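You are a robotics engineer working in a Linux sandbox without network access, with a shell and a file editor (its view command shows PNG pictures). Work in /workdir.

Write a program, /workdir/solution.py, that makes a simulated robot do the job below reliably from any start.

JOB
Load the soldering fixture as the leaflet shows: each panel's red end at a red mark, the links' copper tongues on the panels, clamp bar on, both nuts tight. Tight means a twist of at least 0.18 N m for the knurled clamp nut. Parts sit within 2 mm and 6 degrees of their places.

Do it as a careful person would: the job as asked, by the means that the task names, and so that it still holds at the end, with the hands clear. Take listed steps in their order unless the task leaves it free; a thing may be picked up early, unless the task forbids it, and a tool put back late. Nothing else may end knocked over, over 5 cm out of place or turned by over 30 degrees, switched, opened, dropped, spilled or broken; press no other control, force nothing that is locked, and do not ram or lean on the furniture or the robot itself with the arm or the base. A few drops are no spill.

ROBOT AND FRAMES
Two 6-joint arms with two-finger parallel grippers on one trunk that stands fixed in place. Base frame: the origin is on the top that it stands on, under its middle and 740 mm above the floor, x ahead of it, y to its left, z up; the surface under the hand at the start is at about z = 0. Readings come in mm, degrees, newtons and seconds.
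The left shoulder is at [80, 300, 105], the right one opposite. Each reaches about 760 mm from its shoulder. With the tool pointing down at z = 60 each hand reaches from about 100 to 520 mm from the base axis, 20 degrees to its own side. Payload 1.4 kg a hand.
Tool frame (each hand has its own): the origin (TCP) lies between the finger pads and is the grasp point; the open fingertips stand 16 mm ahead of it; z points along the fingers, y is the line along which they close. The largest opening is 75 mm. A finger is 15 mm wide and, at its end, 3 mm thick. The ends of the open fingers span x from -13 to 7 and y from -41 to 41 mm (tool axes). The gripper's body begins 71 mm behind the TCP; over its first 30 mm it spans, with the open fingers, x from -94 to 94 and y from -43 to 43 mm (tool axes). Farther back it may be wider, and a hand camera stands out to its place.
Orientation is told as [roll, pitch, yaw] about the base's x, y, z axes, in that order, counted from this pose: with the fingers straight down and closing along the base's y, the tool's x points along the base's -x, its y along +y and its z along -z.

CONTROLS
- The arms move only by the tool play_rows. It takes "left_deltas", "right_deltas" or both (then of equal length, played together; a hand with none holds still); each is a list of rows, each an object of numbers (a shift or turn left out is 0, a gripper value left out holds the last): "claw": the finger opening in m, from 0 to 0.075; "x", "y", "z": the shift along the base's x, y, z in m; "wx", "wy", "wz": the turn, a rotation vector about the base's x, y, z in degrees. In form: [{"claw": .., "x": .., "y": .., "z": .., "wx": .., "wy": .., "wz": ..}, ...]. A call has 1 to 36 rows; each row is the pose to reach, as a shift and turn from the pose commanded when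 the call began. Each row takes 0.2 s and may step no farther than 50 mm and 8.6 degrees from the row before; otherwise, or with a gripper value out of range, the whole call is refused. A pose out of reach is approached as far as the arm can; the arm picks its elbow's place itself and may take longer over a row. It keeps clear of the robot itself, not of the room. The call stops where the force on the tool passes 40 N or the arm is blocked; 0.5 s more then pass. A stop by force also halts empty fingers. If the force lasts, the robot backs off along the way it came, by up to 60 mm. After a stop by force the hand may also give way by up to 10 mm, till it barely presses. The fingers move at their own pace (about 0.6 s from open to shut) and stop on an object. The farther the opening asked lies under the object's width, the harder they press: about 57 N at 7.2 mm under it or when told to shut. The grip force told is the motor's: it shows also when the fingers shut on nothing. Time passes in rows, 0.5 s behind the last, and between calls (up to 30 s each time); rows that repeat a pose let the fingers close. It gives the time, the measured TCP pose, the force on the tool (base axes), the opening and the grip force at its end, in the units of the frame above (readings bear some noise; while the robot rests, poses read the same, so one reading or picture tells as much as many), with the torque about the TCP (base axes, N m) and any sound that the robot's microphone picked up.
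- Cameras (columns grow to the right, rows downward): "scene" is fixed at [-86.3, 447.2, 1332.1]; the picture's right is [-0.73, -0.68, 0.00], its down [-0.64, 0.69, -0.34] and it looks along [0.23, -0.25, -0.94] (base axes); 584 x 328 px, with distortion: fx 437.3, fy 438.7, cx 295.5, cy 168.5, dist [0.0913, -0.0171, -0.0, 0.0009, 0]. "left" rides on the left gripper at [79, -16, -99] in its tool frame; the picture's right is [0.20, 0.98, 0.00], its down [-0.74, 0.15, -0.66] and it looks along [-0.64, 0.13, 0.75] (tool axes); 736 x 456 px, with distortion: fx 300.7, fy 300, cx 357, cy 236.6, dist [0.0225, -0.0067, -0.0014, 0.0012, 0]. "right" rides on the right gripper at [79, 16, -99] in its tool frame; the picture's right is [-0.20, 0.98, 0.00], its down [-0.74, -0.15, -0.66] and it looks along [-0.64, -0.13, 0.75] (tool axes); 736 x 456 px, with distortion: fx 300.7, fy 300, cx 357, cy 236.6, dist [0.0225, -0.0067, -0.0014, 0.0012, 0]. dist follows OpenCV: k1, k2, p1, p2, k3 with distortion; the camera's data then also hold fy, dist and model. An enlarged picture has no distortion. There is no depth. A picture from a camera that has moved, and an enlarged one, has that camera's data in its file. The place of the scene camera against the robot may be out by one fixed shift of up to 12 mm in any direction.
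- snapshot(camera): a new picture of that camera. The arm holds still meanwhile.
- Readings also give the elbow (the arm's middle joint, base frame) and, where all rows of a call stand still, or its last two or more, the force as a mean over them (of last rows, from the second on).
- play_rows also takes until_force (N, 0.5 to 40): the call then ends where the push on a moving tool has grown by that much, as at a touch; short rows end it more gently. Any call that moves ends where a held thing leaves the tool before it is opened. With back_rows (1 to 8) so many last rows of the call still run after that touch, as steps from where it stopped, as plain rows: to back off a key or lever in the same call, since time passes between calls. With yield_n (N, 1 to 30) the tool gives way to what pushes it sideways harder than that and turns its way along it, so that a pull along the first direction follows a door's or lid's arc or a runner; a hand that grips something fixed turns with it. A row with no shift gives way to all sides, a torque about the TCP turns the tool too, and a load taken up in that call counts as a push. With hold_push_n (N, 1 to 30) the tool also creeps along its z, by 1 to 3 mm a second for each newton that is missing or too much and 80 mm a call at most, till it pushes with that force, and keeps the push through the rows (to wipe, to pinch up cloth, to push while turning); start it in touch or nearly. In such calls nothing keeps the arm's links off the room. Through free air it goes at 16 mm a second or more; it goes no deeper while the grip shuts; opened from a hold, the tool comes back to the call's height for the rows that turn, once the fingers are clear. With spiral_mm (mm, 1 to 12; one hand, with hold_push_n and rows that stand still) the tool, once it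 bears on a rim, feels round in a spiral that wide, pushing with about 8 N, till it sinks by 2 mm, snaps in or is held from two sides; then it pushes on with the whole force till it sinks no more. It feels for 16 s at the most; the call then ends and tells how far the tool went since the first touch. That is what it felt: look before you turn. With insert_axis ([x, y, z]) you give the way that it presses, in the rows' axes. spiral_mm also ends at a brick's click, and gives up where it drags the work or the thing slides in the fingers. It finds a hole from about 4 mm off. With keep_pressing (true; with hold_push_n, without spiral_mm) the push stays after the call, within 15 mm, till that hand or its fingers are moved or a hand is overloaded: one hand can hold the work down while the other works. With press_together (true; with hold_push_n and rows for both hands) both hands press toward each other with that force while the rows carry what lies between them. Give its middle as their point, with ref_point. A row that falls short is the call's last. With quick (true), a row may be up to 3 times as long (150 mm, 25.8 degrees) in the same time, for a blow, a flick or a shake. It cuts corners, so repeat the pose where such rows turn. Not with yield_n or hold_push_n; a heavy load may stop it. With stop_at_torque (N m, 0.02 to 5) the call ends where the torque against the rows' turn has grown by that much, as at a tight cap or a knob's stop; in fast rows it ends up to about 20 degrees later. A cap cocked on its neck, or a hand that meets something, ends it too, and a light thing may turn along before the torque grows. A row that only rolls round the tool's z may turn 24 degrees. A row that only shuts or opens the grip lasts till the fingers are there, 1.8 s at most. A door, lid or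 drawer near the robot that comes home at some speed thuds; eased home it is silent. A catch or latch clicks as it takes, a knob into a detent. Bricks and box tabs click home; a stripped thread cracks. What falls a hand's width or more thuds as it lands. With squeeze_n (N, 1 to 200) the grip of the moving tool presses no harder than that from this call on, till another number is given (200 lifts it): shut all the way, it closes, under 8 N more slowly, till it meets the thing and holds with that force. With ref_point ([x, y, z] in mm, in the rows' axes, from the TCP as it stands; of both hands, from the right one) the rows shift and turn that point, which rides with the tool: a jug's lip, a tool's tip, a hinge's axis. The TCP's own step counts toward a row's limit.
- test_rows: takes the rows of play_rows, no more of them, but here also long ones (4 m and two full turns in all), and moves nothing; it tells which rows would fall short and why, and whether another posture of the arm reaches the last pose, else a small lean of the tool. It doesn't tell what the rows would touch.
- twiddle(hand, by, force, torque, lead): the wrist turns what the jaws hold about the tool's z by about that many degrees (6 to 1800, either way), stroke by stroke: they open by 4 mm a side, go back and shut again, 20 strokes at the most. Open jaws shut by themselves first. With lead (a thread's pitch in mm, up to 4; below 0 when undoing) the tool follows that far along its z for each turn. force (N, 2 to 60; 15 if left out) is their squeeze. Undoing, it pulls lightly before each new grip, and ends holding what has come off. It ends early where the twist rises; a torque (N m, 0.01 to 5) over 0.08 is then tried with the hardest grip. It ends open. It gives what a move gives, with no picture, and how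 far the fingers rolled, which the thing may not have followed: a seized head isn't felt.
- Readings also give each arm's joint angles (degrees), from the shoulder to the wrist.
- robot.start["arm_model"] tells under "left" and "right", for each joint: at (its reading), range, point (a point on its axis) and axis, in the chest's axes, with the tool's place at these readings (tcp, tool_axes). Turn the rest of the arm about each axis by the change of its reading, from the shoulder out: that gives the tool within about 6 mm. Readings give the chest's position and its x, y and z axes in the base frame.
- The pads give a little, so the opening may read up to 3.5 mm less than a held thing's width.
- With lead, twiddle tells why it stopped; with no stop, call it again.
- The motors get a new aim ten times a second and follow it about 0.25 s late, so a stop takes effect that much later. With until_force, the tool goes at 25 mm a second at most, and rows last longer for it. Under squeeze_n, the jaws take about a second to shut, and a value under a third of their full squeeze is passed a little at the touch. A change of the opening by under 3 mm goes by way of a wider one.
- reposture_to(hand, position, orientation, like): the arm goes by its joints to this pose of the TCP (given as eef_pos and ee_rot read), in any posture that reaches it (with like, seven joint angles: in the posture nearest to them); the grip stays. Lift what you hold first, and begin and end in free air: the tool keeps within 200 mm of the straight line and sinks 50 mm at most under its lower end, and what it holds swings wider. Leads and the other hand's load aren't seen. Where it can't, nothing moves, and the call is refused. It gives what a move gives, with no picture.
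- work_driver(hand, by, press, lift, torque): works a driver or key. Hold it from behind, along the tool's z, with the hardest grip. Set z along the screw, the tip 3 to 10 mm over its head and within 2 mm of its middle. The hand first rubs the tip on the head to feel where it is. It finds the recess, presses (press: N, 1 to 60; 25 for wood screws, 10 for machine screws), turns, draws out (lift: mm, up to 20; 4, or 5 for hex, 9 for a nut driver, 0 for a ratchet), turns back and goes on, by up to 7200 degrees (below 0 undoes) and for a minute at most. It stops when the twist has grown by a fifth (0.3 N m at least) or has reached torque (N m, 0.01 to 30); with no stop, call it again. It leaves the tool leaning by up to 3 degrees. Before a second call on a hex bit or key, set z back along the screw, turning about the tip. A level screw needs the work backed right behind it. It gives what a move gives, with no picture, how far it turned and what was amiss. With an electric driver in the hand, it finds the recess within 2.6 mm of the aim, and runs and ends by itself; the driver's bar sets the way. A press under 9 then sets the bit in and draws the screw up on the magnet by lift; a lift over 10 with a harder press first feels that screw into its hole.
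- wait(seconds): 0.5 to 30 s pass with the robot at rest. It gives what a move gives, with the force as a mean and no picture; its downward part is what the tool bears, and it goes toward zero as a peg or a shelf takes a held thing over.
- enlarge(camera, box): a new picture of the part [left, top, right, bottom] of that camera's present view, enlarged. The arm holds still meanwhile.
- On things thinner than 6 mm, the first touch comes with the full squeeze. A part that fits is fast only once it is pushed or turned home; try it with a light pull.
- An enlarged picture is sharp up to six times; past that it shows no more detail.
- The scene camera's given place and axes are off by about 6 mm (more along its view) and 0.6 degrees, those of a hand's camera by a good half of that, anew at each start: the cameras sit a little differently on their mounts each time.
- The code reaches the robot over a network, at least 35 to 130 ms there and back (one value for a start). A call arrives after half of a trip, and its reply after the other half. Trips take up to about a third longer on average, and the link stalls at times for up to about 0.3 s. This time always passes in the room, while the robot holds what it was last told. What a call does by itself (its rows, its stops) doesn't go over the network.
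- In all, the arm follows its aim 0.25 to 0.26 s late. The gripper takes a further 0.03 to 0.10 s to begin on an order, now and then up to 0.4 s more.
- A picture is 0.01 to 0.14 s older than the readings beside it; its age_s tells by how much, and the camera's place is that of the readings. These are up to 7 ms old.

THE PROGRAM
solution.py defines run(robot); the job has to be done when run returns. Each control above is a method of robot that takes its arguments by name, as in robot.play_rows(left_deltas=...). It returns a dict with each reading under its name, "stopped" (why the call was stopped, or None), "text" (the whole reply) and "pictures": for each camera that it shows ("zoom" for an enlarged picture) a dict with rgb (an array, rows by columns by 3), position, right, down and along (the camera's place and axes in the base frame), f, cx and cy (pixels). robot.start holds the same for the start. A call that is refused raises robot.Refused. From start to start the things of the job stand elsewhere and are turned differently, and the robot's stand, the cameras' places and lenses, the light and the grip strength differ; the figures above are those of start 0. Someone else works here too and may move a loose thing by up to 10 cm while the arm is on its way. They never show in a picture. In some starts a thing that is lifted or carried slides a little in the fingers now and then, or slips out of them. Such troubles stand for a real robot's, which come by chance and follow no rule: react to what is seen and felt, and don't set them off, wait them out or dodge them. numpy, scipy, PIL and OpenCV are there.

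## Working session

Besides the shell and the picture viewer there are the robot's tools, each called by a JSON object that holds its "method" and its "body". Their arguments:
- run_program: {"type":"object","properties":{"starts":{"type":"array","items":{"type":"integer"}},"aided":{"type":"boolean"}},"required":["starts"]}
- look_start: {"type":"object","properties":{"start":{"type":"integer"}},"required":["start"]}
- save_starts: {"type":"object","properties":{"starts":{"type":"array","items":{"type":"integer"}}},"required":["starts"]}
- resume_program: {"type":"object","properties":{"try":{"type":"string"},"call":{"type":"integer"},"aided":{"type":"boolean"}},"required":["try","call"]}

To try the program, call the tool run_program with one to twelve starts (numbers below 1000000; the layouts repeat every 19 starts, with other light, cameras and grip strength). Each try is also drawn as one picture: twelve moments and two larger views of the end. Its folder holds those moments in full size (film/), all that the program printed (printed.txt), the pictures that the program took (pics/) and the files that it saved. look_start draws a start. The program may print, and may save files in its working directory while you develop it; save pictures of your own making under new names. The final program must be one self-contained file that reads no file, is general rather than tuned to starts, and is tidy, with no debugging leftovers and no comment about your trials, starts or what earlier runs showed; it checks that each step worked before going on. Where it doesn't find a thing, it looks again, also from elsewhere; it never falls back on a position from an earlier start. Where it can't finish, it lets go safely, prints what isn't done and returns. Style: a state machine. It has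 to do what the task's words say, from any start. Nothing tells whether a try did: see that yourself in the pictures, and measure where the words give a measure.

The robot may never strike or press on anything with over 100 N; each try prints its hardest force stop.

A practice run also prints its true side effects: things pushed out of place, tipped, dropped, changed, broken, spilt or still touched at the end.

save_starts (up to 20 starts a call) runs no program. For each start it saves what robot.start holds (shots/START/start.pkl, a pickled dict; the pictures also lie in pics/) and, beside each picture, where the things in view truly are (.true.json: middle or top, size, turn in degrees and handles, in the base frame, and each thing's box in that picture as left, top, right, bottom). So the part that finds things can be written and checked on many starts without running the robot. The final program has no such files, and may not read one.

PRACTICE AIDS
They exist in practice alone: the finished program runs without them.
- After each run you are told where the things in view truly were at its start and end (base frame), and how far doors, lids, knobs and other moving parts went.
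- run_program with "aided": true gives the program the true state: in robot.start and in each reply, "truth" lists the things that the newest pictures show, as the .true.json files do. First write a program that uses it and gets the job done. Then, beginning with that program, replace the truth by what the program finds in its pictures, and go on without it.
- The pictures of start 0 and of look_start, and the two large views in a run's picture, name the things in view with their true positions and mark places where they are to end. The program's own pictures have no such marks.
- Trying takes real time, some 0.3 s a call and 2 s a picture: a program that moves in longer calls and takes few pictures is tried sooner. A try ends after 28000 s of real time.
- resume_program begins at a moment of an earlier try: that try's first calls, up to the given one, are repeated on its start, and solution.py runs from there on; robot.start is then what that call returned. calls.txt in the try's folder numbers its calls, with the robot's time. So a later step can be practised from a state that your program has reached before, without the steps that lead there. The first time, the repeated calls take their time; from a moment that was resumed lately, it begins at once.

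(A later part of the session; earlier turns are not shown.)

```bash
cd /workdir && sed -n 420,530p src/i_job.py; cat src/h_plan.py
```

```text
                centred = self.turn_nut(seat, STROKE_STEP / 3, 2)
        tight = arm.twist >= TIGHT_READING
        arm.set_opening(NUTS.opening)
        return tight

    def tighten(self):
        """Turns the nut down until it bears on the bar and feels tight in two grips running."""
        place, height, proofs = self.place, THREAD_START, 0
        if self.held is None:
            self.use(place.screwing_arm)
            over = stroke_start(self.arm, self.bench.fixture @ place.pose @ shift(z=THREAD_START + 12))
            self.arm.travel(over, ROAMING_HEIGHT, NUTS.opening)
            height = THREAD_START / 2
        else:
            self.turn_nut(shift(*place_of(self.arm.pose @ self.held)), 8, 12)
            self.arm.set_opening(NUTS.opening)
            self.bench.forget(self.plan.part)
            self.held, self.plan, place.screwing_arm = None, None, self.arm
        for stroke in range(32):
            if stroke < 2 or stroke % 4 == 0 or height < 0.9:
                seat, height = self.nut_height(height)
            if stroke == 4 and height > THREAD_START - 0.4:
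                place.screwing_arm = None
                raise Setback("the nut does not take the thread")
            proofs = proofs + 1 if self.stroke(seat, height, squeeze=max(35, 2 * stroke)) else 0
            if proofs == 2:
                return State.VERIFY
            height = max(height - THREAD_PITCH * STROKE_STEP * STROKE_ROWS / 360, 0.0)
        raise Setback("the nut does not get tight")

    def verify(self):
        """Lets go and looks at the part from close by; where that view is unclear, an inspection decides."""
        arm, bench, place = self.arm, self.bench, self.place
        self.let_go()
        view = arm.look(place_of(bench.fixture @ place.pose))
        fixture = bench.sight_fixture(arm, view, [(self.kind.shape, bench.fixture @ place.pose)])
        doubt = (1.5, 1.5, 3, 3, 3, 3) if self.kind is PANELS else (0.4, 0.4, 3, 0.7, 1, 1)
        fit = locate(view, self.kind.shape, [fixture @ place.pose], doubt, [(bench.assembly, fixture)])
        trace("verify", view, fit, fixture @ place.pose)
        certain = good(fit, 0.65, 18) and place.holds(fixture, fit.world)
        if good(fit, 0.9) and not place.holds(fixture, fit.world, slack=1.0):
            raise Setback("the part did not stay in its place")
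        place.filled, place.play = True, inverse(fixture @ place.pose) @ fit.world if certain else shift()
        if self.plan:
            bench.forget(self.plan.part)
        self.plan = None
        bench.update_assembly()
        return State.CHOOSE if certain and (bench.open_places(self.kind) or self.kind is BARS) else State.INSPECT

    def inspect(self):
        """After each sort of part: is everything that was put in still there?"""
        bench = self.bench
        unchecked = [place for place in bench.places if place.filled]
        for attempt in range(6):
            points = apply(bench.fixture, np.vstack([apply(place.pose, box(-25, 25, -15, 15, 0, 10))
                                                     for place in unchecked]))
            arm = min(self.arms, key=lambda arm: length(points.mean(axis=0) - arm.linkage.base))
            view = self.look_from(arm, list(lookouts(arm, points))[max(attempt - 1, 0)])
            fixture = bench.sight_fixture(arm, view)
            unchecked = [place for place in unchecked if not bench.shows_filled(view, fixture, place)]
            trace("unchecked", [place.name for place in unchecked])
            if not unchecked:
                return State.CHOOSE
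        for place in unchecked:
            print(f"The {place.name} is no longer in its place.")
            place.filled, place.setbacks = False, place.setbacks + 3
            self.last_seen = place_of(bench.fixture @ place.pose)
        bench.update_assembly()
        return State.CHOOSE

    # When a step has not worked, and the end.

    def recover(self):
        arm, bench = self.arm, self.bench
        if self.failed_state in (State.FIT_CAMERAS, State.FIND_FIXTURE, State.CALIBRATE_ARMS):
            return self.failed_state
        if self.plan and self.failed_state in (State.APPROACH, State.GRASP):
            arm.failed_poses.append(self.plan.part.pose @ self.plan.grasp)
        if self.holding():
            arm.failed_poses.append(self.plan.goal @ self.plan.grasp)
            part = self.plan.part
            origin, part.pose = part.pose, arm.pose @ self.held
            self.plan = (relay_plan(bench, self.arms, part, self.place, [(arm, inverse(self.held), 0.0)])
                         or dataclasses.replace(self.plan, goal=origin, direct=False))
            part.pose = origin
            self.use(arm)
            return State.CARRY
        if self.plan and self.failed_state not in (State.APPROACH, State.GRASP):
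            self.lose(self.plan.part, place_of(arm.pose))
        self.let_go()
        bench.scan(self.look_from(arm, at_height(arm.pose, ROAMING_HEIGHT)))
        return State.CHOOSE

    def finish(self):
        with contextlib.suppress(Setback):
            if self.holding():
                self.arm.touch_down(at_height(self.arm.pose, FINGER_TIP))
            self.let_go()
        for arm in self.arms:
            with contextlib.suppress(Setback):
                arm.park()
        missing = [place.name for place in self.bench.places if not place.filled]
        print("Not done: " + ", ".join(missing) + "." if missing else "The fixture is loaded and both nuts are tight.")
        return State.DONE


def run(robot):
    Job(robot).run()
# ----------------------------------------------------------------------------------------------
# Planning: where to look from, which hand takes which part how, and where it puts it down.
# ----------------------------------------------------------------------------------------------

CARRY_HEIGHT = STUD_TOP + 11       # of a carried part's underside
STEEPEST_LEAN = 22.0               # of a hand that takes a part which lies aslant
STROKE_STEP, STROKE_ROWS = 12, 14  # of the hand as it turns a nut
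ROCKING_ANGLE = 24                 # of a link that is jammed on the tray's rim
TRAY_FLOOR = 4.0
RELAY_COST = 30.0
IMPOSSIBLE = 1e4


@dataclasses.dataclass(eq=False)
class Plan:
    arm: Arm
    part: Part
    grasp: np.ndarray    # the tool's pose in the part's frame
    goal: np.ndarray     # the part's pose at the end, in the base frame
    direct: bool         # whether the goal is the part's place, rather than a spot on the table
    cost: float


def in_sight(arm, pose, points):
    """How large these points' surroundings would show in the hand's camera; 0 where hidden."""
    seen = apply(inverse(pose @ arm.mount), points)
    hidden = np.isfinite(finger_shape(FULL_OPENING).cast(inverse(arm.mount), seen)[0])
    return (arm.lens.inside(arm.lens.project(seen), 35) & ~hidden) * 300 / np.linalg.norm(seen, axis=1)


def lookout_settings(arm):
    settings = itertools.product(range(-75, 91, 15), (200, 260, 320), range(-90, 91, 45))
    return [np.array(setting) for setting in settings
            if arm.margin(arm.lookout(*setting)) > 3 and arm.room(arm.lookout(*setting)) > 30]


def lookouts(arm, points, avoid=None):
    """Poses with a good view of the points, the best first, each unlike the ones before it.

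    avoid: the other arm, if it is not parked.
    """
    def apart(pose):
        return np.linalg.norm(arm.extent(pose)[:, None] - avoid.extent(avoid.pose), axis=2).min() > 170

    settings = [setting for setting in lookout_settings(arm) if avoid is None or apart(arm.lookout(*setting))]
    settings.sort(key=lambda setting: -in_sight(arm, arm.lookout(*setting), points).sum())
    while settings:
        best = settings[0]
        yield arm.lookout(*best)
        settings = [setting for setting in settings if length((setting - best) / (30, 100, 70)) > 1]


def search_round(arms, arm, middle, reach):
    """(arm, pose) after (arm, pose) that together cover the table, beginning round a point of it."""
    cells = TABLE_CELLS[6:46:3, ::3].reshape(-1, 3)
    interest = 1 / (1 + (np.linalg.norm(cells - middle, axis=1) / reach) ** 4)
    options = [(other, other.lookout(*setting)) for other in arms for setting in lookout_settings(other)]
    cover = np.array([np.clip(3 * in_sight(*option, cells) - 2, 0, 0.85) for option in options])
    while True:
        best = np.argmax(cover @ interest * [1.0 if other is arm else 0.6 for other, _ in options])
        yield options[best]
        arm, interest, cover[best] = options[best][0], interest * (1 - cover[best]), 0


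def strain(arm, part_pose, grasp):
    """How awkward it is to hold a part so and to lift it: 0 if easy, IMPOSSIBLE if it can't be done."""
    tool = part_pose @ grasp
    lifted = shift(z=max(CARRY_HEIGHT - part_pose[2, 3], ROAMING_HEIGHT - tool[2, 3])) @ tool
    margin, room = min(arm.margin(tool) - 2, arm.margin(lifted)), arm.room(tool)
    if margin < 1 or room < 0:
        return IMPOSSIBLE
    failures = sum(length(difference(tool, pose)) < 12 for pose in arm.failed_poses)
    return max(0.0, 8 - margin) + max(0.0, 30 - room, CLEAR_OF_TRUNK - tool[0, 3]) / 6 + 15 * failures


def lies_flat(kind, pose):
    """Whether this is a panel with no room under its edges, so that the fingertips have to touch the table."""
    return kind is PANELS and pose[2, 3] < 8


def grasps(kind, pose):
    """The ways to hold a part that lies so, as (grasp, cost). A leaning hand reaches farther."""
    tip = 0.0 if lies_flat(kind, pose) else kind.tip_height
    yaws = range(0, 360, 15) if kind is NUTS else (0, 180)
    leans = (0,) if lies_flat(kind, pose) else kind.leans
    righted = turn(*unit(np.cross(UP, pose[2, :3])) * max(0.0, tilt_of(pose) - STEEPEST_LEAN))
    for yaw, lean, aside in itertools.product(yaws, leans, (0, -14, 14) if kind is LINKS else (0,)):
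        grasp = (shift(aside - max(lean, 0) / 4.5, 0, tip + abs(lean) / 12) @ righted @ turn(z=yaw) @ turn(y=lean)
                 @ shift(x=-1.5, z=FINGER_TIP) @ TOOL_DOWN)
        yield grasp, abs(lean) / 2 + abs(aside) / 2.5 + 40 * max(0.0, abs((pose @ grasp)[2, 1]) - 0.05)


def crowding(bench, part, grasp):
    """The cost of what stands where the open fingers come down."""
    sweep = np.linspace(part.kind.width / 2 + 2, part.kind.opening / 2 + 4, 4)
    points = apply(part.pose @ grasp, [(x, side * y, z) for side in (-1, 1) for y in sweep
                                       for x, z in ((6, 16), (0, 16), (-6, 16), (6, 6), (-14, 6), (-24, -4))])
    room = bench.clearance(points, but=part)
    if len(part.rim):
        room = min(room, np.linalg.norm(points[:, None] - part.rim, axis=2).min() - 2)
    return 3 * max(0.0, 4 - room) ** 1.5


def ways_to_take(bench, arms, part):
    """(arm, grasp, cost) for each way to pick a part up. The first arm is the one at work."""
    for (grasp, cost), arm in itertools.product(grasps(part.kind, part.pose), arms):
        cost += strain(arm, part.pose, grasp) + (0 if arm is arms[0] else 2)
        if cost < IMPOSSIBLE and not arm.meets_body(part.pose @ grasp):
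            yield arm, grasp, cost + crowding(bench, part, grasp)


def direct_plans(bench, part, place, ways):
    goals = [bench.fixture @ place.pose @ turn(z=twin) for twin in place.kind.twins]
    if place.kind is BARS:
        goals = [place.home(bench.fixture, part.pose)]
    for (arm, grasp, cost), goal in itertools.product(ways, goals):
        cost += strain(arm, goal, grasp) + length((place_of(goal) - arm.linkage.base)[:2]) / 200
        if place.kind is NUTS and cost < IMPOSSIBLE:
            cost += (abs(arm.angles_for(goal @ grasp)[5]) / 30 + length(place_of(goal) - arm.linkage.base) / 100
                     + min(strain(arm, goal @ turn(z=yaw), grasp) for yaw in (-85, 85)))
        if cost < IMPOSSIBLE:
            yield Plan(arm, part, grasp, goal, True, cost)


def cheapest(plans):
    return min(plans, key=lambda plan: plan.cost, default=None)


def relay_plan(bench, arms, part, place, ways):
    """A move to a free spot of the table from which one of the hands can bring the part home."""
    kind, home = part.kind, bench.fixture @ place.pose
    on_table = list(grasps(kind, np.eye(4)))[::6 if kind is NUTS else 1]
    finishes = [cheapest(direct_plans(bench, part, place, [(arm, *grasp)])) for arm in arms for grasp in on_table]
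    finishes = [finish for finish in finishes if finish]
    if kind is NUTS:
        ways = [way for arm in arms for way in sorted((way for way in ways if way[0] is arm), key=lambda way: way[2])[:1]]
    yaws = [yaw_of(place.home(bench.fixture, part.pose))] if kind is BARS else range(0, 360, 30)

    def detour(spot):
        return (length(spot - place_of(part.pose)) + length(spot - place_of(home))) / 100

    best = None
    for spot in sorted(bench.free_spots(min(kind.radius, 36) + 12, but=part), key=detour):
        if best and best.cost < detour(spot) + 4:
            break
        for goal in (shift(*spot) @ turn(z=yaw) for yaw in yaws):
            first = cheapest(Plan(arm, part, grasp, goal, False, cost + strain(arm, goal, grasp))
                             for arm, grasp, cost in ways)
            if first and first.cost < IMPOSSIBLE and finishes and (kind is not BARS or bench.has_room(part, goal)):
                first.cost += detour(spot) + min(last.cost + strain(last.arm, goal, last.grasp) for last in finishes)
                if first.cost < (best.cost if best else IMPOSSIBLE):
                    best = first
    return best


def plan_for(bench, arms, part, place, takers):
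    """The move that brings a part to a place, or else nearer to it, in one of the takers' hands."""
    ways = list(ways_to_take(bench, takers, part))
    plan = cheapest(direct_plans(bench, part, place, ways))
    if plan and plan.cost < RELAY_COST + min(cost for _, _, cost in ways):
        return plan
    return relay_plan(bench, arms, part, place, ways) or plan


def choose_plan(bench, arms, place):
    """The next move for a place, sharing the parts out so that few need a second grip."""
    parts, costs = bench.loose(place.kind), []
    for part in parts:
        ways = list(ways_to_take(bench, arms, part))
        costs.append([min([plan.cost for plan in direct_plans(bench, part, other, ways)] + [RELAY_COST])
                      for other in bench.open_places(place.kind)])
    chosen = linear_sum_assignment(np.transpose(costs))[1][0]
    order = sorted(range(len(parts)),
                   key=lambda i: (not bench.on_fixture(parts[i]), parts[i].jammed, i != chosen, costs[i][0]))
    return next(filter(None, (plan_for(bench, arms, parts[i], place, arms) for i in order)), None)


def rocking_ways(arm, link):
    """For each side to which it can be done: the poses of a hand that levers a link over one fingertip."""
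    options, fingertips = [], {side: shift(y=-side * (LINKS.width / 2 + 2)) for side in (1, -1)}
    for lean, yaw in itertools.product((0, 8, 16), (0, 180)):
        grasp = turn(z=yaw) @ shift(-lean / 5, 0, lean / 12) @ turn(y=lean) @ shift(z=FINGER_TIP) @ TOOL_DOWN
        ways = [[level(link, TRAY_FLOOR + 2) @ fingertip @ turn(x=side * angle) @ inverse(fingertip) @ grasp
                 for angle in range(0, ROCKING_ANGLE + 1, 4)] for side, fingertip in fingertips.items()]
        options.append([way for way in ways if all(map(arm.can_reach, way))])
    return max(options, key=len)


def stroke_start(arm, nut):
    """The grip on a nut from which the hand can turn it clockwise the farthest."""
    def grip(yaw):
        return nut @ turn(z=yaw) @ shift(z=NUTS.tip_height + FINGER_TIP) @ TOOL_DOWN

    yaws = range(0, 360, STROKE_STEP)
    reachable = {yaw for yaw in yaws if arm.can_reach(grip(yaw))}

    def merit(yaw):
        stroke = [(yaw - STROKE_STEP * row) % 360 for row in range(STROKE_ROWS + 2)]
        rows = len(list(itertools.takewhile(reachable.__contains__, stroke)))
        return rows, -abs(arm.angles_for(grip(stroke[len(stroke) // 2]))[5])

    return grip(max(yaws, key=merit))
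```

```bash
cd /workdir && cat src/g_bench.py src/f_arm.py
```

```text
# ----------------------------------------------------------------------------------------------
# What is known of the bench: the fixture, its places, the loose parts and the free table.
# ----------------------------------------------------------------------------------------------

GRID = 10.0
TABLE_CELLS = np.moveaxis(np.mgrid[0:560:GRID, -820:820:GRID, 0:1], 0, -1)[:, :, 0]


@dataclasses.dataclass(eq=False)
class Place:
    name: str
    kind: Kind
    pose: np.ndarray     # in the fixture's frame
    filled: bool = False
    screwing_arm: Arm = None     # once its nut is on the thread
    play: np.ndarray = dataclasses.field(default_factory=shift)     # how its part sits in it
    setbacks: int = 0

    def home(self, fixture, part):
        """Of the poses in which a part fills this place, the one nearest to the part's own."""
        if self.kind is NUTS:
            return fixture @ self.pose @ turn(z=yaw_of(inverse(fixture) @ part))
        return min((fixture @ self.pose @ turn(z=twin) for twin in self.kind.twins),
                   key=lambda pose: length(difference(pose, part)))

    def error(self, fixture, part):
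        return difference(inverse(self.home(fixture, part)) @ part, np.eye(4))

    def offset(self, fixture, part):
        """How far a part's ends or holes are to the side of where they belong."""
        error = self.error(fixture, part)
        return length(error[:2]) + self.kind.span * math.radians(abs(error[5]))

    def holds(self, fixture, part, slack=0.0):
        error = self.error(fixture, part)
        return length(error[:2]) < 1.7 + slack and -4 < error[2] < 1.6 + slack and length(error[3:]) < 3 + slack


@dataclasses.dataclass(eq=False)
class Part:
    kind: Kind
    pose: np.ndarray     # in the base frame
    merit: float = 0.0
    rim: np.ndarray = ()     # points of the tray's rim close by
    jammed: bool = False     # on that rim


def leaflet_places():
    """The places in the leaflet's order; a panel's +x end is red, a link's tongues point along +y."""
    places = [Place(f"panel {i + 1}", PANELS, shift(0, NEST_Y[i], PAD_TOP) @ turn(z=90 - 90 * MARK_SIDE[i]))
              for i in (0, 2, 4, 1, 3)]
    places += [Place(f"link between panels {i + 1} and {i + 2}", LINKS,
                     shift(-MARK_SIDE[i] * PIN_X, NEST_Y[i] - 29, PLATE_TOP) @ turn(z=-90 * MARK_SIDE[i]))
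               for i in (0, 2, 1, 3)]
    places.append(Place("clamp bar", BARS, shift(z=BAR_SEAT) @ turn(z=90)))
    return places + [Place(f"nut beside panel {n}", NUTS, shift(0, y, NUT_SEAT))
                     for n, y in ((1, STUD_Y), (5, -STUD_Y))]


class Bench:
    def __init__(self):
        self.calibration = Calibration()
        self.places = leaflet_places()
        self.parts = []
        self.assembly = FIXTURE
        self.bare = np.zeros(TABLE_CELLS.shape[:2], bool)

    @property
    def fixture(self):
        return self.calibration.fixture()

    def loose(self, kind):
        return [part for part in self.parts if part.kind is kind]

    def open_places(self, kind):
        return [place for place in self.places if place.kind is kind and not place.filled]

    def lacks(self, kind):
        return len(self.loose(kind)) < len(self.open_places(kind))

    def forget(self, part):
        self.parts = [other for other in self.parts if other is not part]

    def shape_with(self, places):
        """One shape of the fixture and the parts in these places, to be recognised as a whole."""
        solids = fixture_solids([place.pose[1, 3] for place in places if place.kind is PANELS])
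        for place in places:
            for corners, material in place.kind.shape.solids:
                look = STEEL if place.kind in (BARS, NUTS) else SHADED if material == DARK else material
                solids.append((apply(place.pose @ place.play, corners), look))
        return Shape(solids)

    def update_assembly(self):
        self.assembly = self.shape_with([place for place in self.places if place.filled])

    def sight_fixture(self, arm, view, others=(), learn=True):
        """The fixture's pose as this view has it; the sighting also refines the calibration."""
        for span in (7.5, 25):
            fit = locate(view, self.assembly, [self.fixture], (8, 8, 8, 1.5, 1.5, 1.5), others, span)
            trace("fixture", view, fit, self.fixture)
            if good(fit, 0.62, 60):
                if learn and good(fit, 0.8, 150):
                    self.calibration.add(arm, inverse(arm.mount @ fit.pose))
                    view.pose = arm.pose @ arm.mount
                return view.pose @ fit.pose
        raise Setback("the fixture is not seen where it should be")

    def shows_filled(self, view, fixture, place):
        """Whether a view from some way off shows a part in this place."""
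        rest = self.shape_with([other for other in self.places if other.filled and other is not place])
        fit = locate(view, place.kind.shape, [fixture @ place.pose], (0.7, 0.7, 0.7, 1, 1, 1), [(rest, fixture)])
        trace("  inspect " + place.name, view, fit, fixture @ place.pose)
        return good(fit, 0.75, 20) and place.holds(fixture, fit.world, slack=0.4)

    def scan(self, view):
        """Notes the loose parts and the bare table that a view shows; gives the parts seen."""
        pixels = view.pixels(TABLE_CELLS)
        near = np.linalg.norm(TABLE_CELLS - place_of(view.pose), axis=2) < 2.2 * view.pose[2, 3]
        paint = np.where(view.inside(pixels, 6) & near, paint_of(view.colours(pixels)), NOTHING)
        self.bare = (self.bare | (paint == MAT)) & ~np.isin(paint, (RED, WOOD, BLUE, CELL))
        seen = []
        for kind in KINDS:
            filled = [place for place in self.places if place.kind is kind and (place.filled or place.screwing_arm)]
            for fit in kind.find(view, [part.pose for part in self.loose(kind)]) if self.open_places(kind) else ():
                if all(length(place.error(self.fixture, fit.world)[:2]) > 15 for place in filled):
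                    seen.append(self.note(kind, fit, view))
                    trace("  seen " + kind.name, view, fit)
        return seen

    def note(self, kind, fit, view):
        same = [part for part in self.loose(kind)
                if kind is BARS or length(difference(part.pose, fit.world)[:2]) < max(kind.width, 20)]
        part = same[0] if same else Part(kind, fit.world, -math.inf)
        self.parts = [other for other in self.parts if other not in same] + [part]
        if fit.merit > 0.8 * part.merit or length(difference(part.pose, fit.world)[:2]) > 12:
            part.pose, part.merit = fit.world, fit.merit
            part.rim = tray_rim(view, fit.world)
        return part

    def clearance(self, points, but):
        """How far these points stay from the fixture, its load and the loose parts."""
        things = [(self.assembly, self.fixture)]
        things += [(part.kind.shape, part.pose) for part in self.parts if part is not but]
        return min(shape.distance(apply(inverse(pose), points)) for shape, pose in things)

    def on_fixture(self, part):
        return bool(np.all(np.abs(apply(inverse(self.fixture), place_of(part.pose))[:2]) < (75, 190)))

    def has_room(self, part, pose):
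        """Whether a long part could lie so, on bare mat from end to end."""
        points = apply(pose, [(x, 0, 5) for x in np.linspace(-part.kind.radius, part.kind.radius, 25)])
        cells = np.clip(np.round((points - TABLE_CELLS[0, 0])[:, :2] / GRID), 0, np.array(self.bare.shape) - 1)
        return self.bare[tuple(cells.astype(int).T)].all() and self.clearance(points, part) > 20

    def free_spots(self, radius, but):
        """Points of the table with bare mat all round."""
        room = cv2.distanceTransform(np.pad(self.bare, 1).astype(np.uint8), cv2.DIST_L2, 5)[1:-1, 1:-1] * GRID
        spots = TABLE_CELLS[::2, ::2][room[::2, ::2] > radius]
        return [spot for spot in spots if self.clearance(np.array([spot + 5 * UP]), but) > radius]


def tray_rim(view, pose):
    """Points of the black tray's rim round a part, also where the part hides it."""
    cells = np.moveaxis(np.mgrid[-48:49:2, -48:49:2, 8:9], 0, -1)[:, :, 0] + (*pose[:2, 3], 0)
    pixels = view.pixels(cells)
    paint = paint_of(view.colours(pixels))
    hidden = np.isfinite(cast_all(view.fingers, view.rays(pixels.reshape(-1, 2)))[0]).reshape(paint.shape)
    hidden |= ~view.inside(pixels, 8)

    def near(mask, size=5):
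        return cv2.dilate(mask.astype(np.uint8), np.ones((size, size), np.uint8)) > 0

    dark = near(~near((paint != DARK) | near(hidden)))
    if dark.sum() < 60:
        return np.zeros((0, 3))
    tray = cv2.fillConvexPoly(np.zeros(dark.shape, np.uint8), cv2.convexHull(np.argwhere(dark)[:, ::-1]), 1) > 0
    return cells[tray & near(~tray) & ~near(hidden, 11)]


def tray_follows(before, after, link, lifted):
    """Whether the edge between tray and mat has moved with a link between two views of it."""
    cells = np.moveaxis(np.mgrid[-45:46:1.5, -60:61:1.5, 5:6], 0, -1)[:, :, 0]
    samples, hidden = [], np.zeros(cells.shape[:2], np.uint8)
    for view, tray, held in ((before, link, link), (after, link, lifted), (after, lifted, lifted)):
        pixels = view.pixels(apply(tray, cells))
        depth, _ = cast_all(view.fingers + [(LINK, inverse(view.pose) @ held)], view.rays(pixels.reshape(-1, 2)))
        hidden |= np.isfinite(depth).reshape(hidden.shape) | ~view.inside(pixels)
        samples.append(paint_of(view.colours(pixels)) == MAT)
    shown = cv2.dilate(hidden, np.ones((5, 5), np.uint8)) == 0
    if_resting, if_following = (np.sum((sample != samples[0]) & shown) for sample in samples[1:])
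    trace("follows", if_resting, if_following, shown.sum())
    return bool(if_resting > 1.5 * if_following + 12)
# ----------------------------------------------------------------------------------------------
# One arm with its gripper and camera.
# ----------------------------------------------------------------------------------------------

FINGER_TIP = 16.0
FULL_OPENING = 75.0
ROAMING_HEIGHT = 80.0     # of an empty hand's TCP
CLEAR_OF_TRUNK = 180.0    # the x beyond which a hand cannot meet the beam that carries the arms


class Setback(Exception):
    """A step did not work; the state machine lets go, looks again and retries."""


class Stopped(Setback):
    """A move ended early: the hand met something, or lost what it held."""


class Arm:
    def __init__(self, robot, side, readings, calibration):
        self.robot, self.side, self.readings, self.calibration = robot, side, readings, calibration
        self.linkage = Linkage(robot.start["arm_model"][side], robot.start["chest position"])
        self.outward = math.copysign(1, self.linkage.base[1])
        self.start_pose, self.failed_poses = self.read_pose, []
        self.lens = View(robot.start["pictures"][side])
        self.given_mount = self.mount = inverse(self.read_pose) @ self.lens.read_pose

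    @property
    def read_pose(self):
        roll, pitch, yaw = self.readings[f"{self.side}_ee_rot"]
        return (shift(*self.readings[f"{self.side}_eef_pos"])
                @ turn(z=yaw) @ turn(y=pitch) @ turn(x=roll) @ TOOL_DOWN)

    @property
    def pose(self):
        """Where the tool truly is, as far as the calibration tells."""
        return self.calibration.true_pose(self, self.read_pose)

    @property
    def opening(self):
        return self.readings[f"{self.side}_grip_width"]

    @property
    def force(self):
        return np.array(self.readings[f"{self.side}_force"])

    @property
    def torque(self):
        return np.array(self.readings[f"{self.side}_wrist_torque"])

    @property
    def tip_torque(self):
        return self.torque - np.cross(self.pose[:3, 2] * FINGER_TIP / 1000, self.force)

    @property
    def twist(self):
        """The torque against a clockwise turn about the vertical, in N m."""
        return self.torque[2]

    def angles_for(self, pose):
        return self.calibration.read_angles(self, pose)

    def as_read(self, pose):
        return self.linkage.pose(self.angles_for(pose))

    def margin(self, pose):
        return self.linkage.margin(self.angles_for(pose))

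    def room(self, pose):
        """How many mm the camera and the wrist have to spare from the arms' bases and the camera pole."""
        base = self.linkage.base[:2]
        posts = np.array([base, base * (1, -1), (0, 0)])
        gaps = np.linalg.norm(self.extent(pose)[:, None] - posts, axis=2)
        return float((gaps - ((85, 110, 75), (128, 140, 95))).min())

    def can_reach(self, pose):
        return self.margin(pose) > 2 and self.room(pose) > 0

    def meets_body(self, pose):
        """Close to the trunk, asks the robot itself whether the hand can get there."""
        if pose[0, 3] > CLEAR_OF_TRUNK and self.room(pose) > 30:
            return False
        start, end = self.read_pose, self.as_read(shift(z=-2) @ pose)
        way = self.way(start, at_height(end, ROAMING_HEIGHT), np.arange(1, 9) / 8) + [end]
        text = self.call("test_rows", **self.rows(steps_along(start, way)))["text"]
        return f"{len(way)} (row" in text and "other arm" not in text

    def way(self, start, end, shares):
        """Poses between two, bowed outward where the camera would brush the arm's base."""
        least = min(self.room(start), self.room(end), 15)
        return [shift(*unit((place_of(pose) - self.linkage.base)[:2]) * 1.2 * max(0.0, least - self.room(pose))) @ pose
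                for pose in self.linkage.path(start, end, shares)]

    def extent(self, pose):
        """The camera and the wrist, seen from above."""
        return apply(pose, [place_of(self.given_mount), self.linkage.wrist])[:, :2]

    def call(self, control, **arguments):
        try:
            reply = getattr(self.robot, control)(**arguments)
        except self.robot.Refused as refusal:
            raise Setback(f"{control} was refused: {refusal}") from refusal
        self.readings.update(reply)
        return reply

    def rows(self, steps, opening=None):
        rows = [dict(zip(("x", "y", "z", "wx", "wy", "wz"), map(float, np.r_[step[:3] / 1000, step[3:]])))
                for step in np.array(steps, float)]
        if opening is not None:
            rows[0]["claw"] = opening / 1000
        return {f"{self.side}_deltas": rows}

    def play(self, steps, opening=None, **options):
        reply = self.call("play_rows", **self.rows(steps, opening), **options)
        if reply["stopped"]:
            raise Stopped(f"the {self.side} arm was {reply['stopped']}")
        shortfall = re.search(r"short by ([\d.]+) mm and ([\d.]+) degrees", reply["text"])
        trace("reach", shortfall and [line for line in reply["text"].splitlines() if "out of reach" in line])
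        if shortfall and max(float(shortfall[1]), float(shortfall[2])) > 8:
            raise Setback(f"the {self.side} hand cannot get there")

    def set_opening(self, opening, **options):
        self.play([np.zeros(6)], opening, **options)

    def move(self, goal, opening=None, pace=40.0):
        """Goes to a true pose, by at most pace mm a row."""
        start, end = self.read_pose, self.as_read(goal)
        rough = self.way(start, end, np.linspace(0, 1, 9))
        steps = np.array([difference(b, a) for a, b in zip(rough, rough[1:])]).reshape(-1, 2, 3)
        count = math.ceil(8 * (np.linalg.norm(steps, axis=2) / (pace, 7.5)).max() + 1e-6)
        sizes = np.ones(count) if count < 3 else np.r_[0.5, np.ones(count - 1), 0.5, 0.2]
        poses = self.way(start, end, np.cumsum(sizes) / sizes.sum())
        while poses:
            batch, poses = poses[:22], poses[22:]
            self.play([difference(pose, start) for pose in batch], opening)
            start, opening = batch[-1], None

    def follow(self, poses, opening=None):
        """Goes through true poses, one a row."""
        if poses:
            self.play(steps_along(self.read_pose, map(self.as_read, poses)), opening, quick=True)

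    @contextlib.contextmanager
    def pressing(self, push):
        """Gives a function that takes the hand to a pose while it pushes down with about that force."""
        aim, lead = self.pose, np.zeros(3)

        def aim_at(pose):
            nonlocal aim
            step, aim = difference(self.as_read(pose), self.as_read(aim)), pose
            self.play([step / 2, step], quick=True)

        def press_to(pose):
            behind = difference(aim, self.pose)[:2] - lead[:2]
            lead[:] = np.clip(lead + 0.6 * np.r_[behind, self.force[2] - push], (-12, -12, -40), (12, 12, 0))
            aim_at(shift(*lead) @ pose)

        try:
            yield press_to
        except Stopped:
            aim = self.pose
            raise
        finally:
            aim_at(self.pose)

    def swivel(self, axis, goal, opening):
        """Goes to a pose by turning round a vertical axis, with the open fingers about a thing on it."""
        angle = (self.linkage.angles(goal) - self.linkage.angles(self.pose))[[0, 5]].sum()
        sizes = np.r_[0.5, np.ones(math.ceil(abs(angle) / 18)), 0.5, 0.2]
        turns_left = (np.cumsum(sizes) / sizes.sum() - 1) * angle
        self.follow([axis @ turn(z=left) @ inverse(axis) @ goal for left in turns_left], opening)
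        self.settle(goal, 2.5)

    def touch_down(self, goal):
        """Lowers the hand, a little past the goal if need be, until something bears it."""
        height = math.inf
        with contextlib.suppress(Stopped):
            while goal[2, 3] - 6 < self.pose[2, 3] < height - 1.5:
                height = self.pose[2, 3]
                self.move(at_height(goal, height - 4), pace=2)

    def travel(self, goal, height, opening=None):
        """Rises to a height, crosses over at it and comes down to the goal."""
        stages = [goal]
        if length(difference(goal, self.pose)[:2]) > 12 or length(difference(goal, self.pose)[3:]) > 12:
            stages[:0] = [at_height(pose, height) for pose in (self.pose, goal) if pose[2, 3] < height - 5]
        for stage in stages:
            self.move(stage, opening if stage is goal else None)

    def lookout(self, swing, radius=270.0, roll=-90.0):
        """A high pose to look from; swing and roll count away from the other arm."""
        return (shift(*self.linkage.base[:2]) @ turn(z=swing * self.outward) @ shift(radius, 0, 135)
                @ turn(z=roll * self.outward) @ TOOL_DOWN)

    def park(self):
        if length(difference(self.lookout(45), self.pose)) > 25:
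            self.travel(self.lookout(45), ROAMING_HEIGHT)

    def settle(self, goal, tolerance):
        """Corrects what friction leaves over, until the readings say that the goal is reached."""
        for _ in range(3):
            error = difference(goal, self.pose)
            if max(length(error[:2]), abs(error[2]) / 1.5, length(error[3:]) / 1.5) < tolerance:
                return
            self.move(goal, pace=15)

    def look(self, at=None, zoom=1.6):
        """A view from the hand's camera: all of it, or enlarged round a point of the base frame."""
        camera = self.pose @ self.mount
        if at is None:
            view = View(self.call("snapshot", camera=self.side)["pictures"][self.side])
        else:
            area = self.lens.area(apply(inverse(camera), at), zoom)
            view = View(self.call("enlarge", camera=self.side, box=area)["pictures"]["zoom"])
        view.pose = camera
        view.fingers = [(finger_shape(round(self.opening) + 0.01), inverse(self.mount))]
        return view

    def fit_mount(self, view):
        """Finds how the camera sits on the gripper from the open fingers' outline."""
        fit = Fit(view, finger_shape(FULL_OPENING), inverse(self.given_mount), (4, 4, 4, 0.2, 0.2, 0.2),
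                  reaches=(36, 20, 12, 8, 4, 3), spacing=4)
        if fit.share < 0.8:
            return False
        self.mount = inverse(fit.pose)
        return True
```

```bash
cd /workdir && cat src/a_geom.py src/c_things.py src/d_find.py
```

```text
import contextlib
import dataclasses
import enum
import functools
import itertools
import math
import re

import cv2
import numpy as np
from scipy.optimize import linear_sum_assignment
from scipy.spatial import ConvexHull
from scipy.spatial.transform import Rotation

# ----------------------------------------------------------------------------------------------
# Geometry. Poses are 4 x 4 matrices in mm; angles are in degrees.
# ----------------------------------------------------------------------------------------------

UP = np.array([0.0, 0.0, 1.0])
TOOL_DOWN = np.diag([-1.0, 1.0, -1.0, 1.0])


def shift(x=0.0, y=0.0, z=0.0):
    pose = np.eye(4)
    pose[:3, 3] = x, y, z
    return pose


def turn(x=0.0, y=0.0, z=0.0):
    pose = np.eye(4)
    pose[:3, :3] = cv2.Rodrigues(np.radians(np.array([x, y, z], float)))[0]
    return pose


def inverse(pose):
    result = np.eye(4)
    result[:3, :3] = pose[:3, :3].T
    result[:3, 3] = -pose[:3, :3].T @ pose[:3, 3]
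    return result


def apply(pose, points):
    return np.asarray(points, float) @ pose[:3, :3].T + pose[:3, 3]


def place_of(pose):
    return pose[:3, 3].copy()


def at_height(pose, height):
    return shift(z=height - pose[2, 3]) @ pose


def rotation_vector(matrix):
    return Rotation.from_matrix(matrix[:3, :3]).as_rotvec(degrees=True)


def difference(goal, pose):
    """The shift and the turn, in the parent's axes, that take pose to goal."""
    return np.r_[goal[:3, 3] - pose[:3, 3], rotation_vector(goal[:3, :3] @ pose[:3, :3].T)]


def moved(pose, step):
    """The pose after a shift and a turn about its own origin, both in the parent's axes."""
    result = turn(*step[3:]) @ pose
    result[:3, 3] = pose[:3, 3] + step[:3]
    return result


def steps_along(start, poses):
    """Each pose's difference from the start, with the turn counted on past half a circle."""
    steps = [np.zeros(6)]
    for pose in poses:
        step = difference(pose, start)
        other_way = np.r_[step[:3], step[3:] - 360 * unit(step[3:])]
        steps.append(min(step, other_way, key=lambda option: length(option - steps[-1])))
    return steps[1:]


def yaw_of(pose):
    return math.degrees(math.atan2(pose[1, 0] - pose[0, 1], pose[0, 0] + pose[1, 1]))


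def tilt_of(pose):
    return math.degrees(math.acos(np.clip(pose[2, 2], -1, 1)))


def level(pose, height):
    return shift(*pose[:2, 3], height) @ turn(z=yaw_of(pose))


def wrapped(angle):
    return (angle + 180.0) % 360.0 - 180.0


def length(vector):
    return float(np.linalg.norm(vector))


def unit(vectors):
    return vectors / np.maximum(np.linalg.norm(vectors, axis=-1, keepdims=True), 1e-12)
# ----------------------------------------------------------------------------------------------
# The things of the job. Each frame has its origin in the middle of the underside, with z up.
# ----------------------------------------------------------------------------------------------

PLATE_TOP, PAD_TOP, COLLAR_TOP, GUIDE_TOP, STUD_TOP = 12.0, 20.0, 24.5, 26.0, 43.0
BAR_SEAT = PAD_TOP + 3
NUT_SEAT = BAR_SEAT + 12
NEST_Y = (116.0, 58.0, 0.0, -58.0, -116.0)
MARK_SIDE = (-1, 1, -1, 1, -1)
MARKS = np.array([(53.5 * side, y, PLATE_TOP) for side, y in zip(MARK_SIDE, NEST_Y)])
PIN_X, STUD_Y = 39.7, 158.0


def fixture_solids(covered=()):
    """covered: the y of the nests whose pad lies in a panel's shadow."""
    solids = [(box(-66, 66, -184, 184, -1, 0), MAT), (box(-59.8, 59.8, -177.7, 177.7, 0, PLATE_TOP), PLATE)]
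    guide = ((0, PLATE_TOP), (3.5, PLATE_TOP), (0, 23.3), (1.8, GUIDE_TOP), (3.5, GUIDE_TOP))
    for (mark_x, y, _) in MARKS:
        solids.append((box(mark_x - 4, mark_x + 4, y - 16, y + 16, PLATE_TOP, PLATE_TOP + 0.05), RED))
        solids.append((box(-24.7, 24.7, y - 11.75, y + 11.75, PLATE_TOP, PAD_TOP - 0.3),
                       SHADED if y in covered else DARK))
        for a, b in itertools.product((-1, 1), repeat=2):
            beside = [(21 * a + w, y + b * (18.5 + u), z) for w in (-3.5, 3.5) for u, z in guide]
            at_end = [(a * (29.5 + u), y + 12.5 * b + w, z) for w in (-3.5, 3.5) for u, z in guide]
            solids += [(np.array(beside), DARK), (np.array(at_end), DARK)]
    for y in (-STUD_Y, STUD_Y):
        solids.append((cylinder(0, y, 9, PLATE_TOP, COLLAR_TOP, 12), STEEL))
        solids.append((cylinder(0, y, 3, COLLAR_TOP, STUD_TOP, 8), STEEL))
    return solids


def hole(x, radius, z):
    return cylinder(x, 0, radius, z, z + 0.02, 10), HOLE


@functools.lru_cache(maxsize=64)
def finger_shape(opening):
    """Both fingers in the tool's frame, from sections of z, front x, back x, inner y, outer y."""
    sections = ((16, 4.7, -4.1, 0, 2.15), (14.5, 6.6, -6.3, 0, 2.4), (4, 5.9, -16.2, 0, 4.85),
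                (-10, 5.8, -29.3, 0.9, 7.3), (-26, 5.6, -43.8, 1.9, 14.1), (-40, 5.6, -60.7, 3.9, 20))
    solids = [(box(-75, 5, -60, 60, -90, -62), PALM)]
    for side in (-1, 1):
        rings = [[(x, side * (opening / 2 + y), z) for x in (front, back) for y in (inner, outer)]
                 for z, front, back, inner, outer in sections]
        solids += [(np.array(lower + upper), FINGER) for lower, upper in zip(rings, rings[1:])]
        solids.append((box(-90, 7, side * opening / 2, side * (opening / 2 + 32), -75, -40), PALM))
    return Shape(solids)


FIXTURE = Shape(fixture_solids())
PANEL = Shape([(box(-28.65, 28.65, -17.85, 17.85, -0.1, 3), DARK), (box(21.8, 28.65, -17.85, 17.85, 3, 3.02), RED),
               (box(-21.45, 21.8, -15.95, 15.95, 3, 3.02), CELL),
               (box(23.1, 27.55, -2.9, 2.9, 3, 3.04), COPPER), (box(-27.55, -23.1, -2.9, 2.9, 3, 3.04), COPPER)])
LINK = Shape([(box(-35.6, 35.6, -6, 6, 0, 22), WOOD), hole(-18, 2.4, 22), hole(18, 2.4, 22),
              (box(-31.4, 31.4, 6, 6.5, 11.7, 18.5), STRIP),
              (box(26.4, 31.4, 6, 16.8, 11.7, 12.2), COPPER), (box(-31.4, -26.4, 6, 16.8, 11.7, 12.2), COPPER)])
BAR = Shape([(box(-171.8, 171.8, -9.9, 9.9, 2.2, 12), BLUE)])
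# Seen from nearly straight above, the bar's glossy sides mirror their surroundings, and only its top is blue.
BAR_FROM_ABOVE = Shape([(np.vstack([box(-171.8, 171.8, -9.9, 9.9, 11.9, 12), box(-171.8, 171.8, -8, 8, 2.2, 3)]), BLUE)])
NUT = Shape([(np.vstack([cylinder(0, 0, 13.7, 5.9, 14.1), cylinder(0, 0, 12.95, 6, 15)]), RED),
             (cylinder(0, 0, 6.5, 0, 6, 12), STEEL), hole(0, 3.25, 15)])
# ----------------------------------------------------------------------------------------------
# Finding things in a view.
# ----------------------------------------------------------------------------------------------

WORK_AREA = np.array([(20.0, -820.0), (560.0, 820.0)])


def locate(view, shape, guesses, doubt, others=(), span=0.0, finalists=3):
    """The best fit of a shape near any of the guesses; fit.world is its pose in the base frame.

    others: (shape, pose) of what may hide it or lie behind it. span: how far round to search.
    """
    to_camera = inverse(view.pose)
    if shape is BAR and guesses:
        _, aside, above = apply(inverse(guesses[0]), place_of(view.pose))
        shape = BAR_FROM_ABOVE if abs(aside) < 8 + 0.19 * above else BAR
    others = view.fingers + [(other, to_camera @ pose) for other, pose in others]
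    steps = np.linspace(-span, span, 2 * round(span / 2.5) + 1)
    shifts = np.array(list(itertools.product(steps, steps, [0.0]))) @ to_camera[:3, :3].T
    starts = []
    for guess in guesses:
        guess = to_camera @ guess
        outline = Outline(view, shape, guess, others, spacing=9)
        if len(outline) >= 6:
            scale = view.f / np.median(apply(guess, outline.points)[:, 2])
            for rank, (offset, merit) in enumerate(outline.best_shifts(view, guess, shifts, max(1.5 * scale, 1.5))):
                starts.append((rank, -merit, scale, guess, shift(*offset) @ guess))
    fits = []
    for rank, _, scale, guess, start in sorted(starts, key=lambda entry: entry[:2])[:finalists]:
        if rank and any(fit.share > 0.88 for fit in fits):
            break
        reaches = [round(max(mm * scale, least)) for mm, least in ((4, 6), (2, 4), (1, 3), (0, 3))]
        fit = Fit(view, shape, guess, doubt, others, reaches, start, spacing=np.clip(2.5 * scale, 3, 7))
        fit.world = view.pose @ fit.pose
        fits.append(fit)
    return max(fits, key=lambda fit: fit.merit, default=None)


def good(fit, share=0.7, count=25):
    return fit is not None and fit.share >= share and fit.count >= count


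def patch_outlines(view, material, height):
    """The outlines of the patches of a material's colour in the work area, as they would lie at that height."""
    mask = (view.paint == material).astype(np.uint8)
    gap = max(3, round(view.f / 70))
    mask = cv2.morphologyEx(mask, cv2.MORPH_CLOSE, np.ones((gap, gap), np.uint8))
    mask = cv2.morphologyEx(mask, cv2.MORPH_OPEN, np.ones((2, 2), np.uint8))
    for contour in cv2.findContours(mask, cv2.RETR_EXTERNAL, cv2.CHAIN_APPROX_SIMPLE)[0]:
        points = view.ground(contour[:, 0], height)[:, :2].astype(np.float32)
        middle = cv2.minAreaRect(points)[0]
        if cv2.contourArea(contour) > 20 and np.all((WORK_AREA[0] < middle) & (middle < WORK_AREA[1])):
            yield points


def rectangle_round(points):
    (x, y), (long, short), yaw = cv2.minAreaRect(points)
    return shift(x, y) @ turn(z=yaw if long > short else yaw + 90), max(long, short), min(long, short)


def patches(view, material, height):
    """The same patches, as (pose, length, width)."""
    return map(rectangle_round, patch_outlines(view, material, height))


def find_fixture(view, angle_doubt, near=None):
    """Fits the fixture where red marks lie as its own do: near a known pose, or else wholly in view."""
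    spots = np.array([place_of(pose)[:2] for pose, long, short in patches(view, RED, PLATE_TOP)
                      if 22 < long < 44 and short < 16])
    guesses = []
    for (a, b), (m, n) in itertools.product(itertools.combinations(spots, 2),
                                            itertools.permutations(MARKS[:, :2], 2)):
        if abs(length(b - a) / length(n - m) - 1) < 0.1:
            yaw = math.degrees(math.atan2(*(b - a)[::-1]) - math.atan2(*(n - m)[::-1]))
            guess = shift(*(a + b) / 2) @ turn(z=yaw) @ shift(*-(m + n) / 2)
            if all(length(difference(guess, other)) > 8 for other in guesses):
                guesses.append(guess)
    if near is not None:
        guesses = [near] + [guess for guess in guesses if length(difference(guess, near)) < 55]
    fit = locate(view, FIXTURE, guesses, (15, 15, 12, angle_doubt, angle_doubt, 4), span=10, finalists=6)
    if good(fit, 0.8, 200) and (near is not None or view.inside(view.pixels(apply(fit.world, MARKS)), 10).all()):
        return fit
    return None


def panel_guesses(view):
    for pose, long, short in patches(view, CELL, 14):
        if 25 < long < 62 and 15 < short < 46:
            yield [pose @ turn(z=yaw) @ shift(z=11) for yaw in (0, 90, 180, 270)]
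    for pose, long, short in patches(view, RED, 14):
        if 26 < long < 46 and short < 14:
            yield [pose @ turn(z=yaw) @ shift(x=-25.5, z=11) for yaw in (90, 270)]


def link_guesses(view):
    for outline in patch_outlines(view, WOOD, 14):
        pose, long, short = rectangle_round(outline)
        if 45 < long < 125 and 7 < short < 60:
            yield [pose @ turn(z=yaw + skew) @ shift(z=3) for yaw in (0, 180) for skew in (-9, 0, 9)]
        if 125 < long + short < 280:     # links that touch: one may lie along each straight side
            corners = cv2.approxPolyDP(outline, 3.0, True)[:, 0]
            for a, b in zip(corners, np.roll(corners, 1, axis=0)):
                if length(b - a) > 45:
                    side = shift(*(a + b) / 2, 3) @ turn(z=math.degrees(math.atan2(*(b - a)[::-1])))
                    yield [side @ shift(end * (length(b - a) / 2 - 36), inward) @ turn(z=yaw)
                           for end in (-1, 1) for inward in (-8, 8) for yaw in (0, 180)]


def bar_guesses(view):
    for height in (0, BAR_SEAT):
        for pose, long, short in patches(view, BLUE, height + 8):
            if 90 < long < 420 and 14 < short < 60:
                yield [pose @ shift(end * (long / 2 - 174), 0, height) for end in (-1, 1)]


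def nut_guesses(view):
    slants = [np.eye(4)] + [turn(*25 * np.array([math.cos(a), math.sin(a)])) for a in np.arange(6) * np.pi / 3]
    for pose, long, short in patches(view, RED, 12):
        if 22 < long < 70 and 18 < short < 40:
            for x in (0,) if long < 44 else (15 - long / 2, 0, long / 2 - 15):
                yield [shift(*apply(pose, (x, 0, 13))) @ slant @ shift(z=-10) for slant in slants]


@dataclasses.dataclass(eq=False)
class Kind:
    """A sort of part: how it looks, how it is held and how it goes into its place."""
    name: str
    shape: Shape
    guesses: object      # gives, for a view, lists of poses at which one may lie
    tilt_doubt: float
    width: float         # between the fingers
    opening: float       # of the fingers as they come down round it
    tip_height: float    # of the fingertips over its underside, in the grip
    leans: tuple         # at which the hand may hold it
    squeeze: float
    entry: float         # how far over its seat it first meets a guide, pin or stud
    drop: float          # how far it may be left to slide down by itself, if the hand gets no lower
    span: float          # from its middle to what has to line up with the fixture
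    tolerance: float     # how well it has to be lined up before it is lowered
    twins: tuple         # turns about z after which it is the same

    @property
    def height(self):
        return self.shape.corners[:, 2].max()

    @property
    def radius(self):
        return np.linalg.norm(self.shape.corners[:, :2], axis=1).max()

    def either_way(self, pose):
        """The pose, and the one turned end for end if that is a different one."""
        return [pose] if 180 in self.twins else [pose, pose @ turn(z=180)]

    def find(self, view, expected=()):
        """The fits of all that the view shows, found by their colour or at the expected poses."""
        doubt = (10, 10, 8, self.tilt_doubt, self.tilt_doubt, 10)
        fits = [locate(view, self.shape, guesses, doubt, span=10, finalists=4)
                for guesses in itertools.chain(self.guesses(view), ([pose] for pose in expected))]
        fits += [locate(view, self.shape, self.either_way(fit.world)[1:], doubt) for fit in fits if good(fit, 0.5)]
        found = []
        for fit in sorted(filter(good, fits), key=lambda fit: -fit.merit):
            distinct = all(length(difference(fit.world, other.world)[:2]) > 12 for other in found)
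            if distinct and fit.merit > 15 and fit.spread[:2].max() < 7.5:
                found.append(fit)
        return found


PANELS = Kind("panel", PANEL, panel_guesses, tilt_doubt=3,
              width=36, opening=50, tip_height=-2.5, leans=(0, -14, 14, -23, 23), squeeze=25,
              entry=GUIDE_TOP - PAD_TOP, drop=2, span=25, tolerance=1.3, twins=(0,))
LINKS = Kind("link", LINK, link_guesses, tilt_doubt=3,
             width=12, opening=28, tip_height=11, leans=(0, -14, 14, 28), squeeze=40,
             entry=GUIDE_TOP - PLATE_TOP, drop=5, span=18, tolerance=0.9, twins=(0,))
BARS = Kind("clamp bar", BAR, bar_guesses, tilt_doubt=1,
            width=20, opening=36, tip_height=3, leans=(0, -14, 14), squeeze=200,
            entry=STUD_TOP - COLLAR_TOP, drop=4, span=STUD_Y, tolerance=1.1, twins=(0, 180))
NUTS = Kind("nut", NUT, nut_guesses, tilt_doubt=10,
            width=27.5, opening=43, tip_height=5, leans=(0,), squeeze=30,
            entry=8, drop=1.3, span=0, tolerance=0.7, twins=tuple(range(0, 360, 15)))
KINDS = PANELS, LINKS, BARS, NUTS
```

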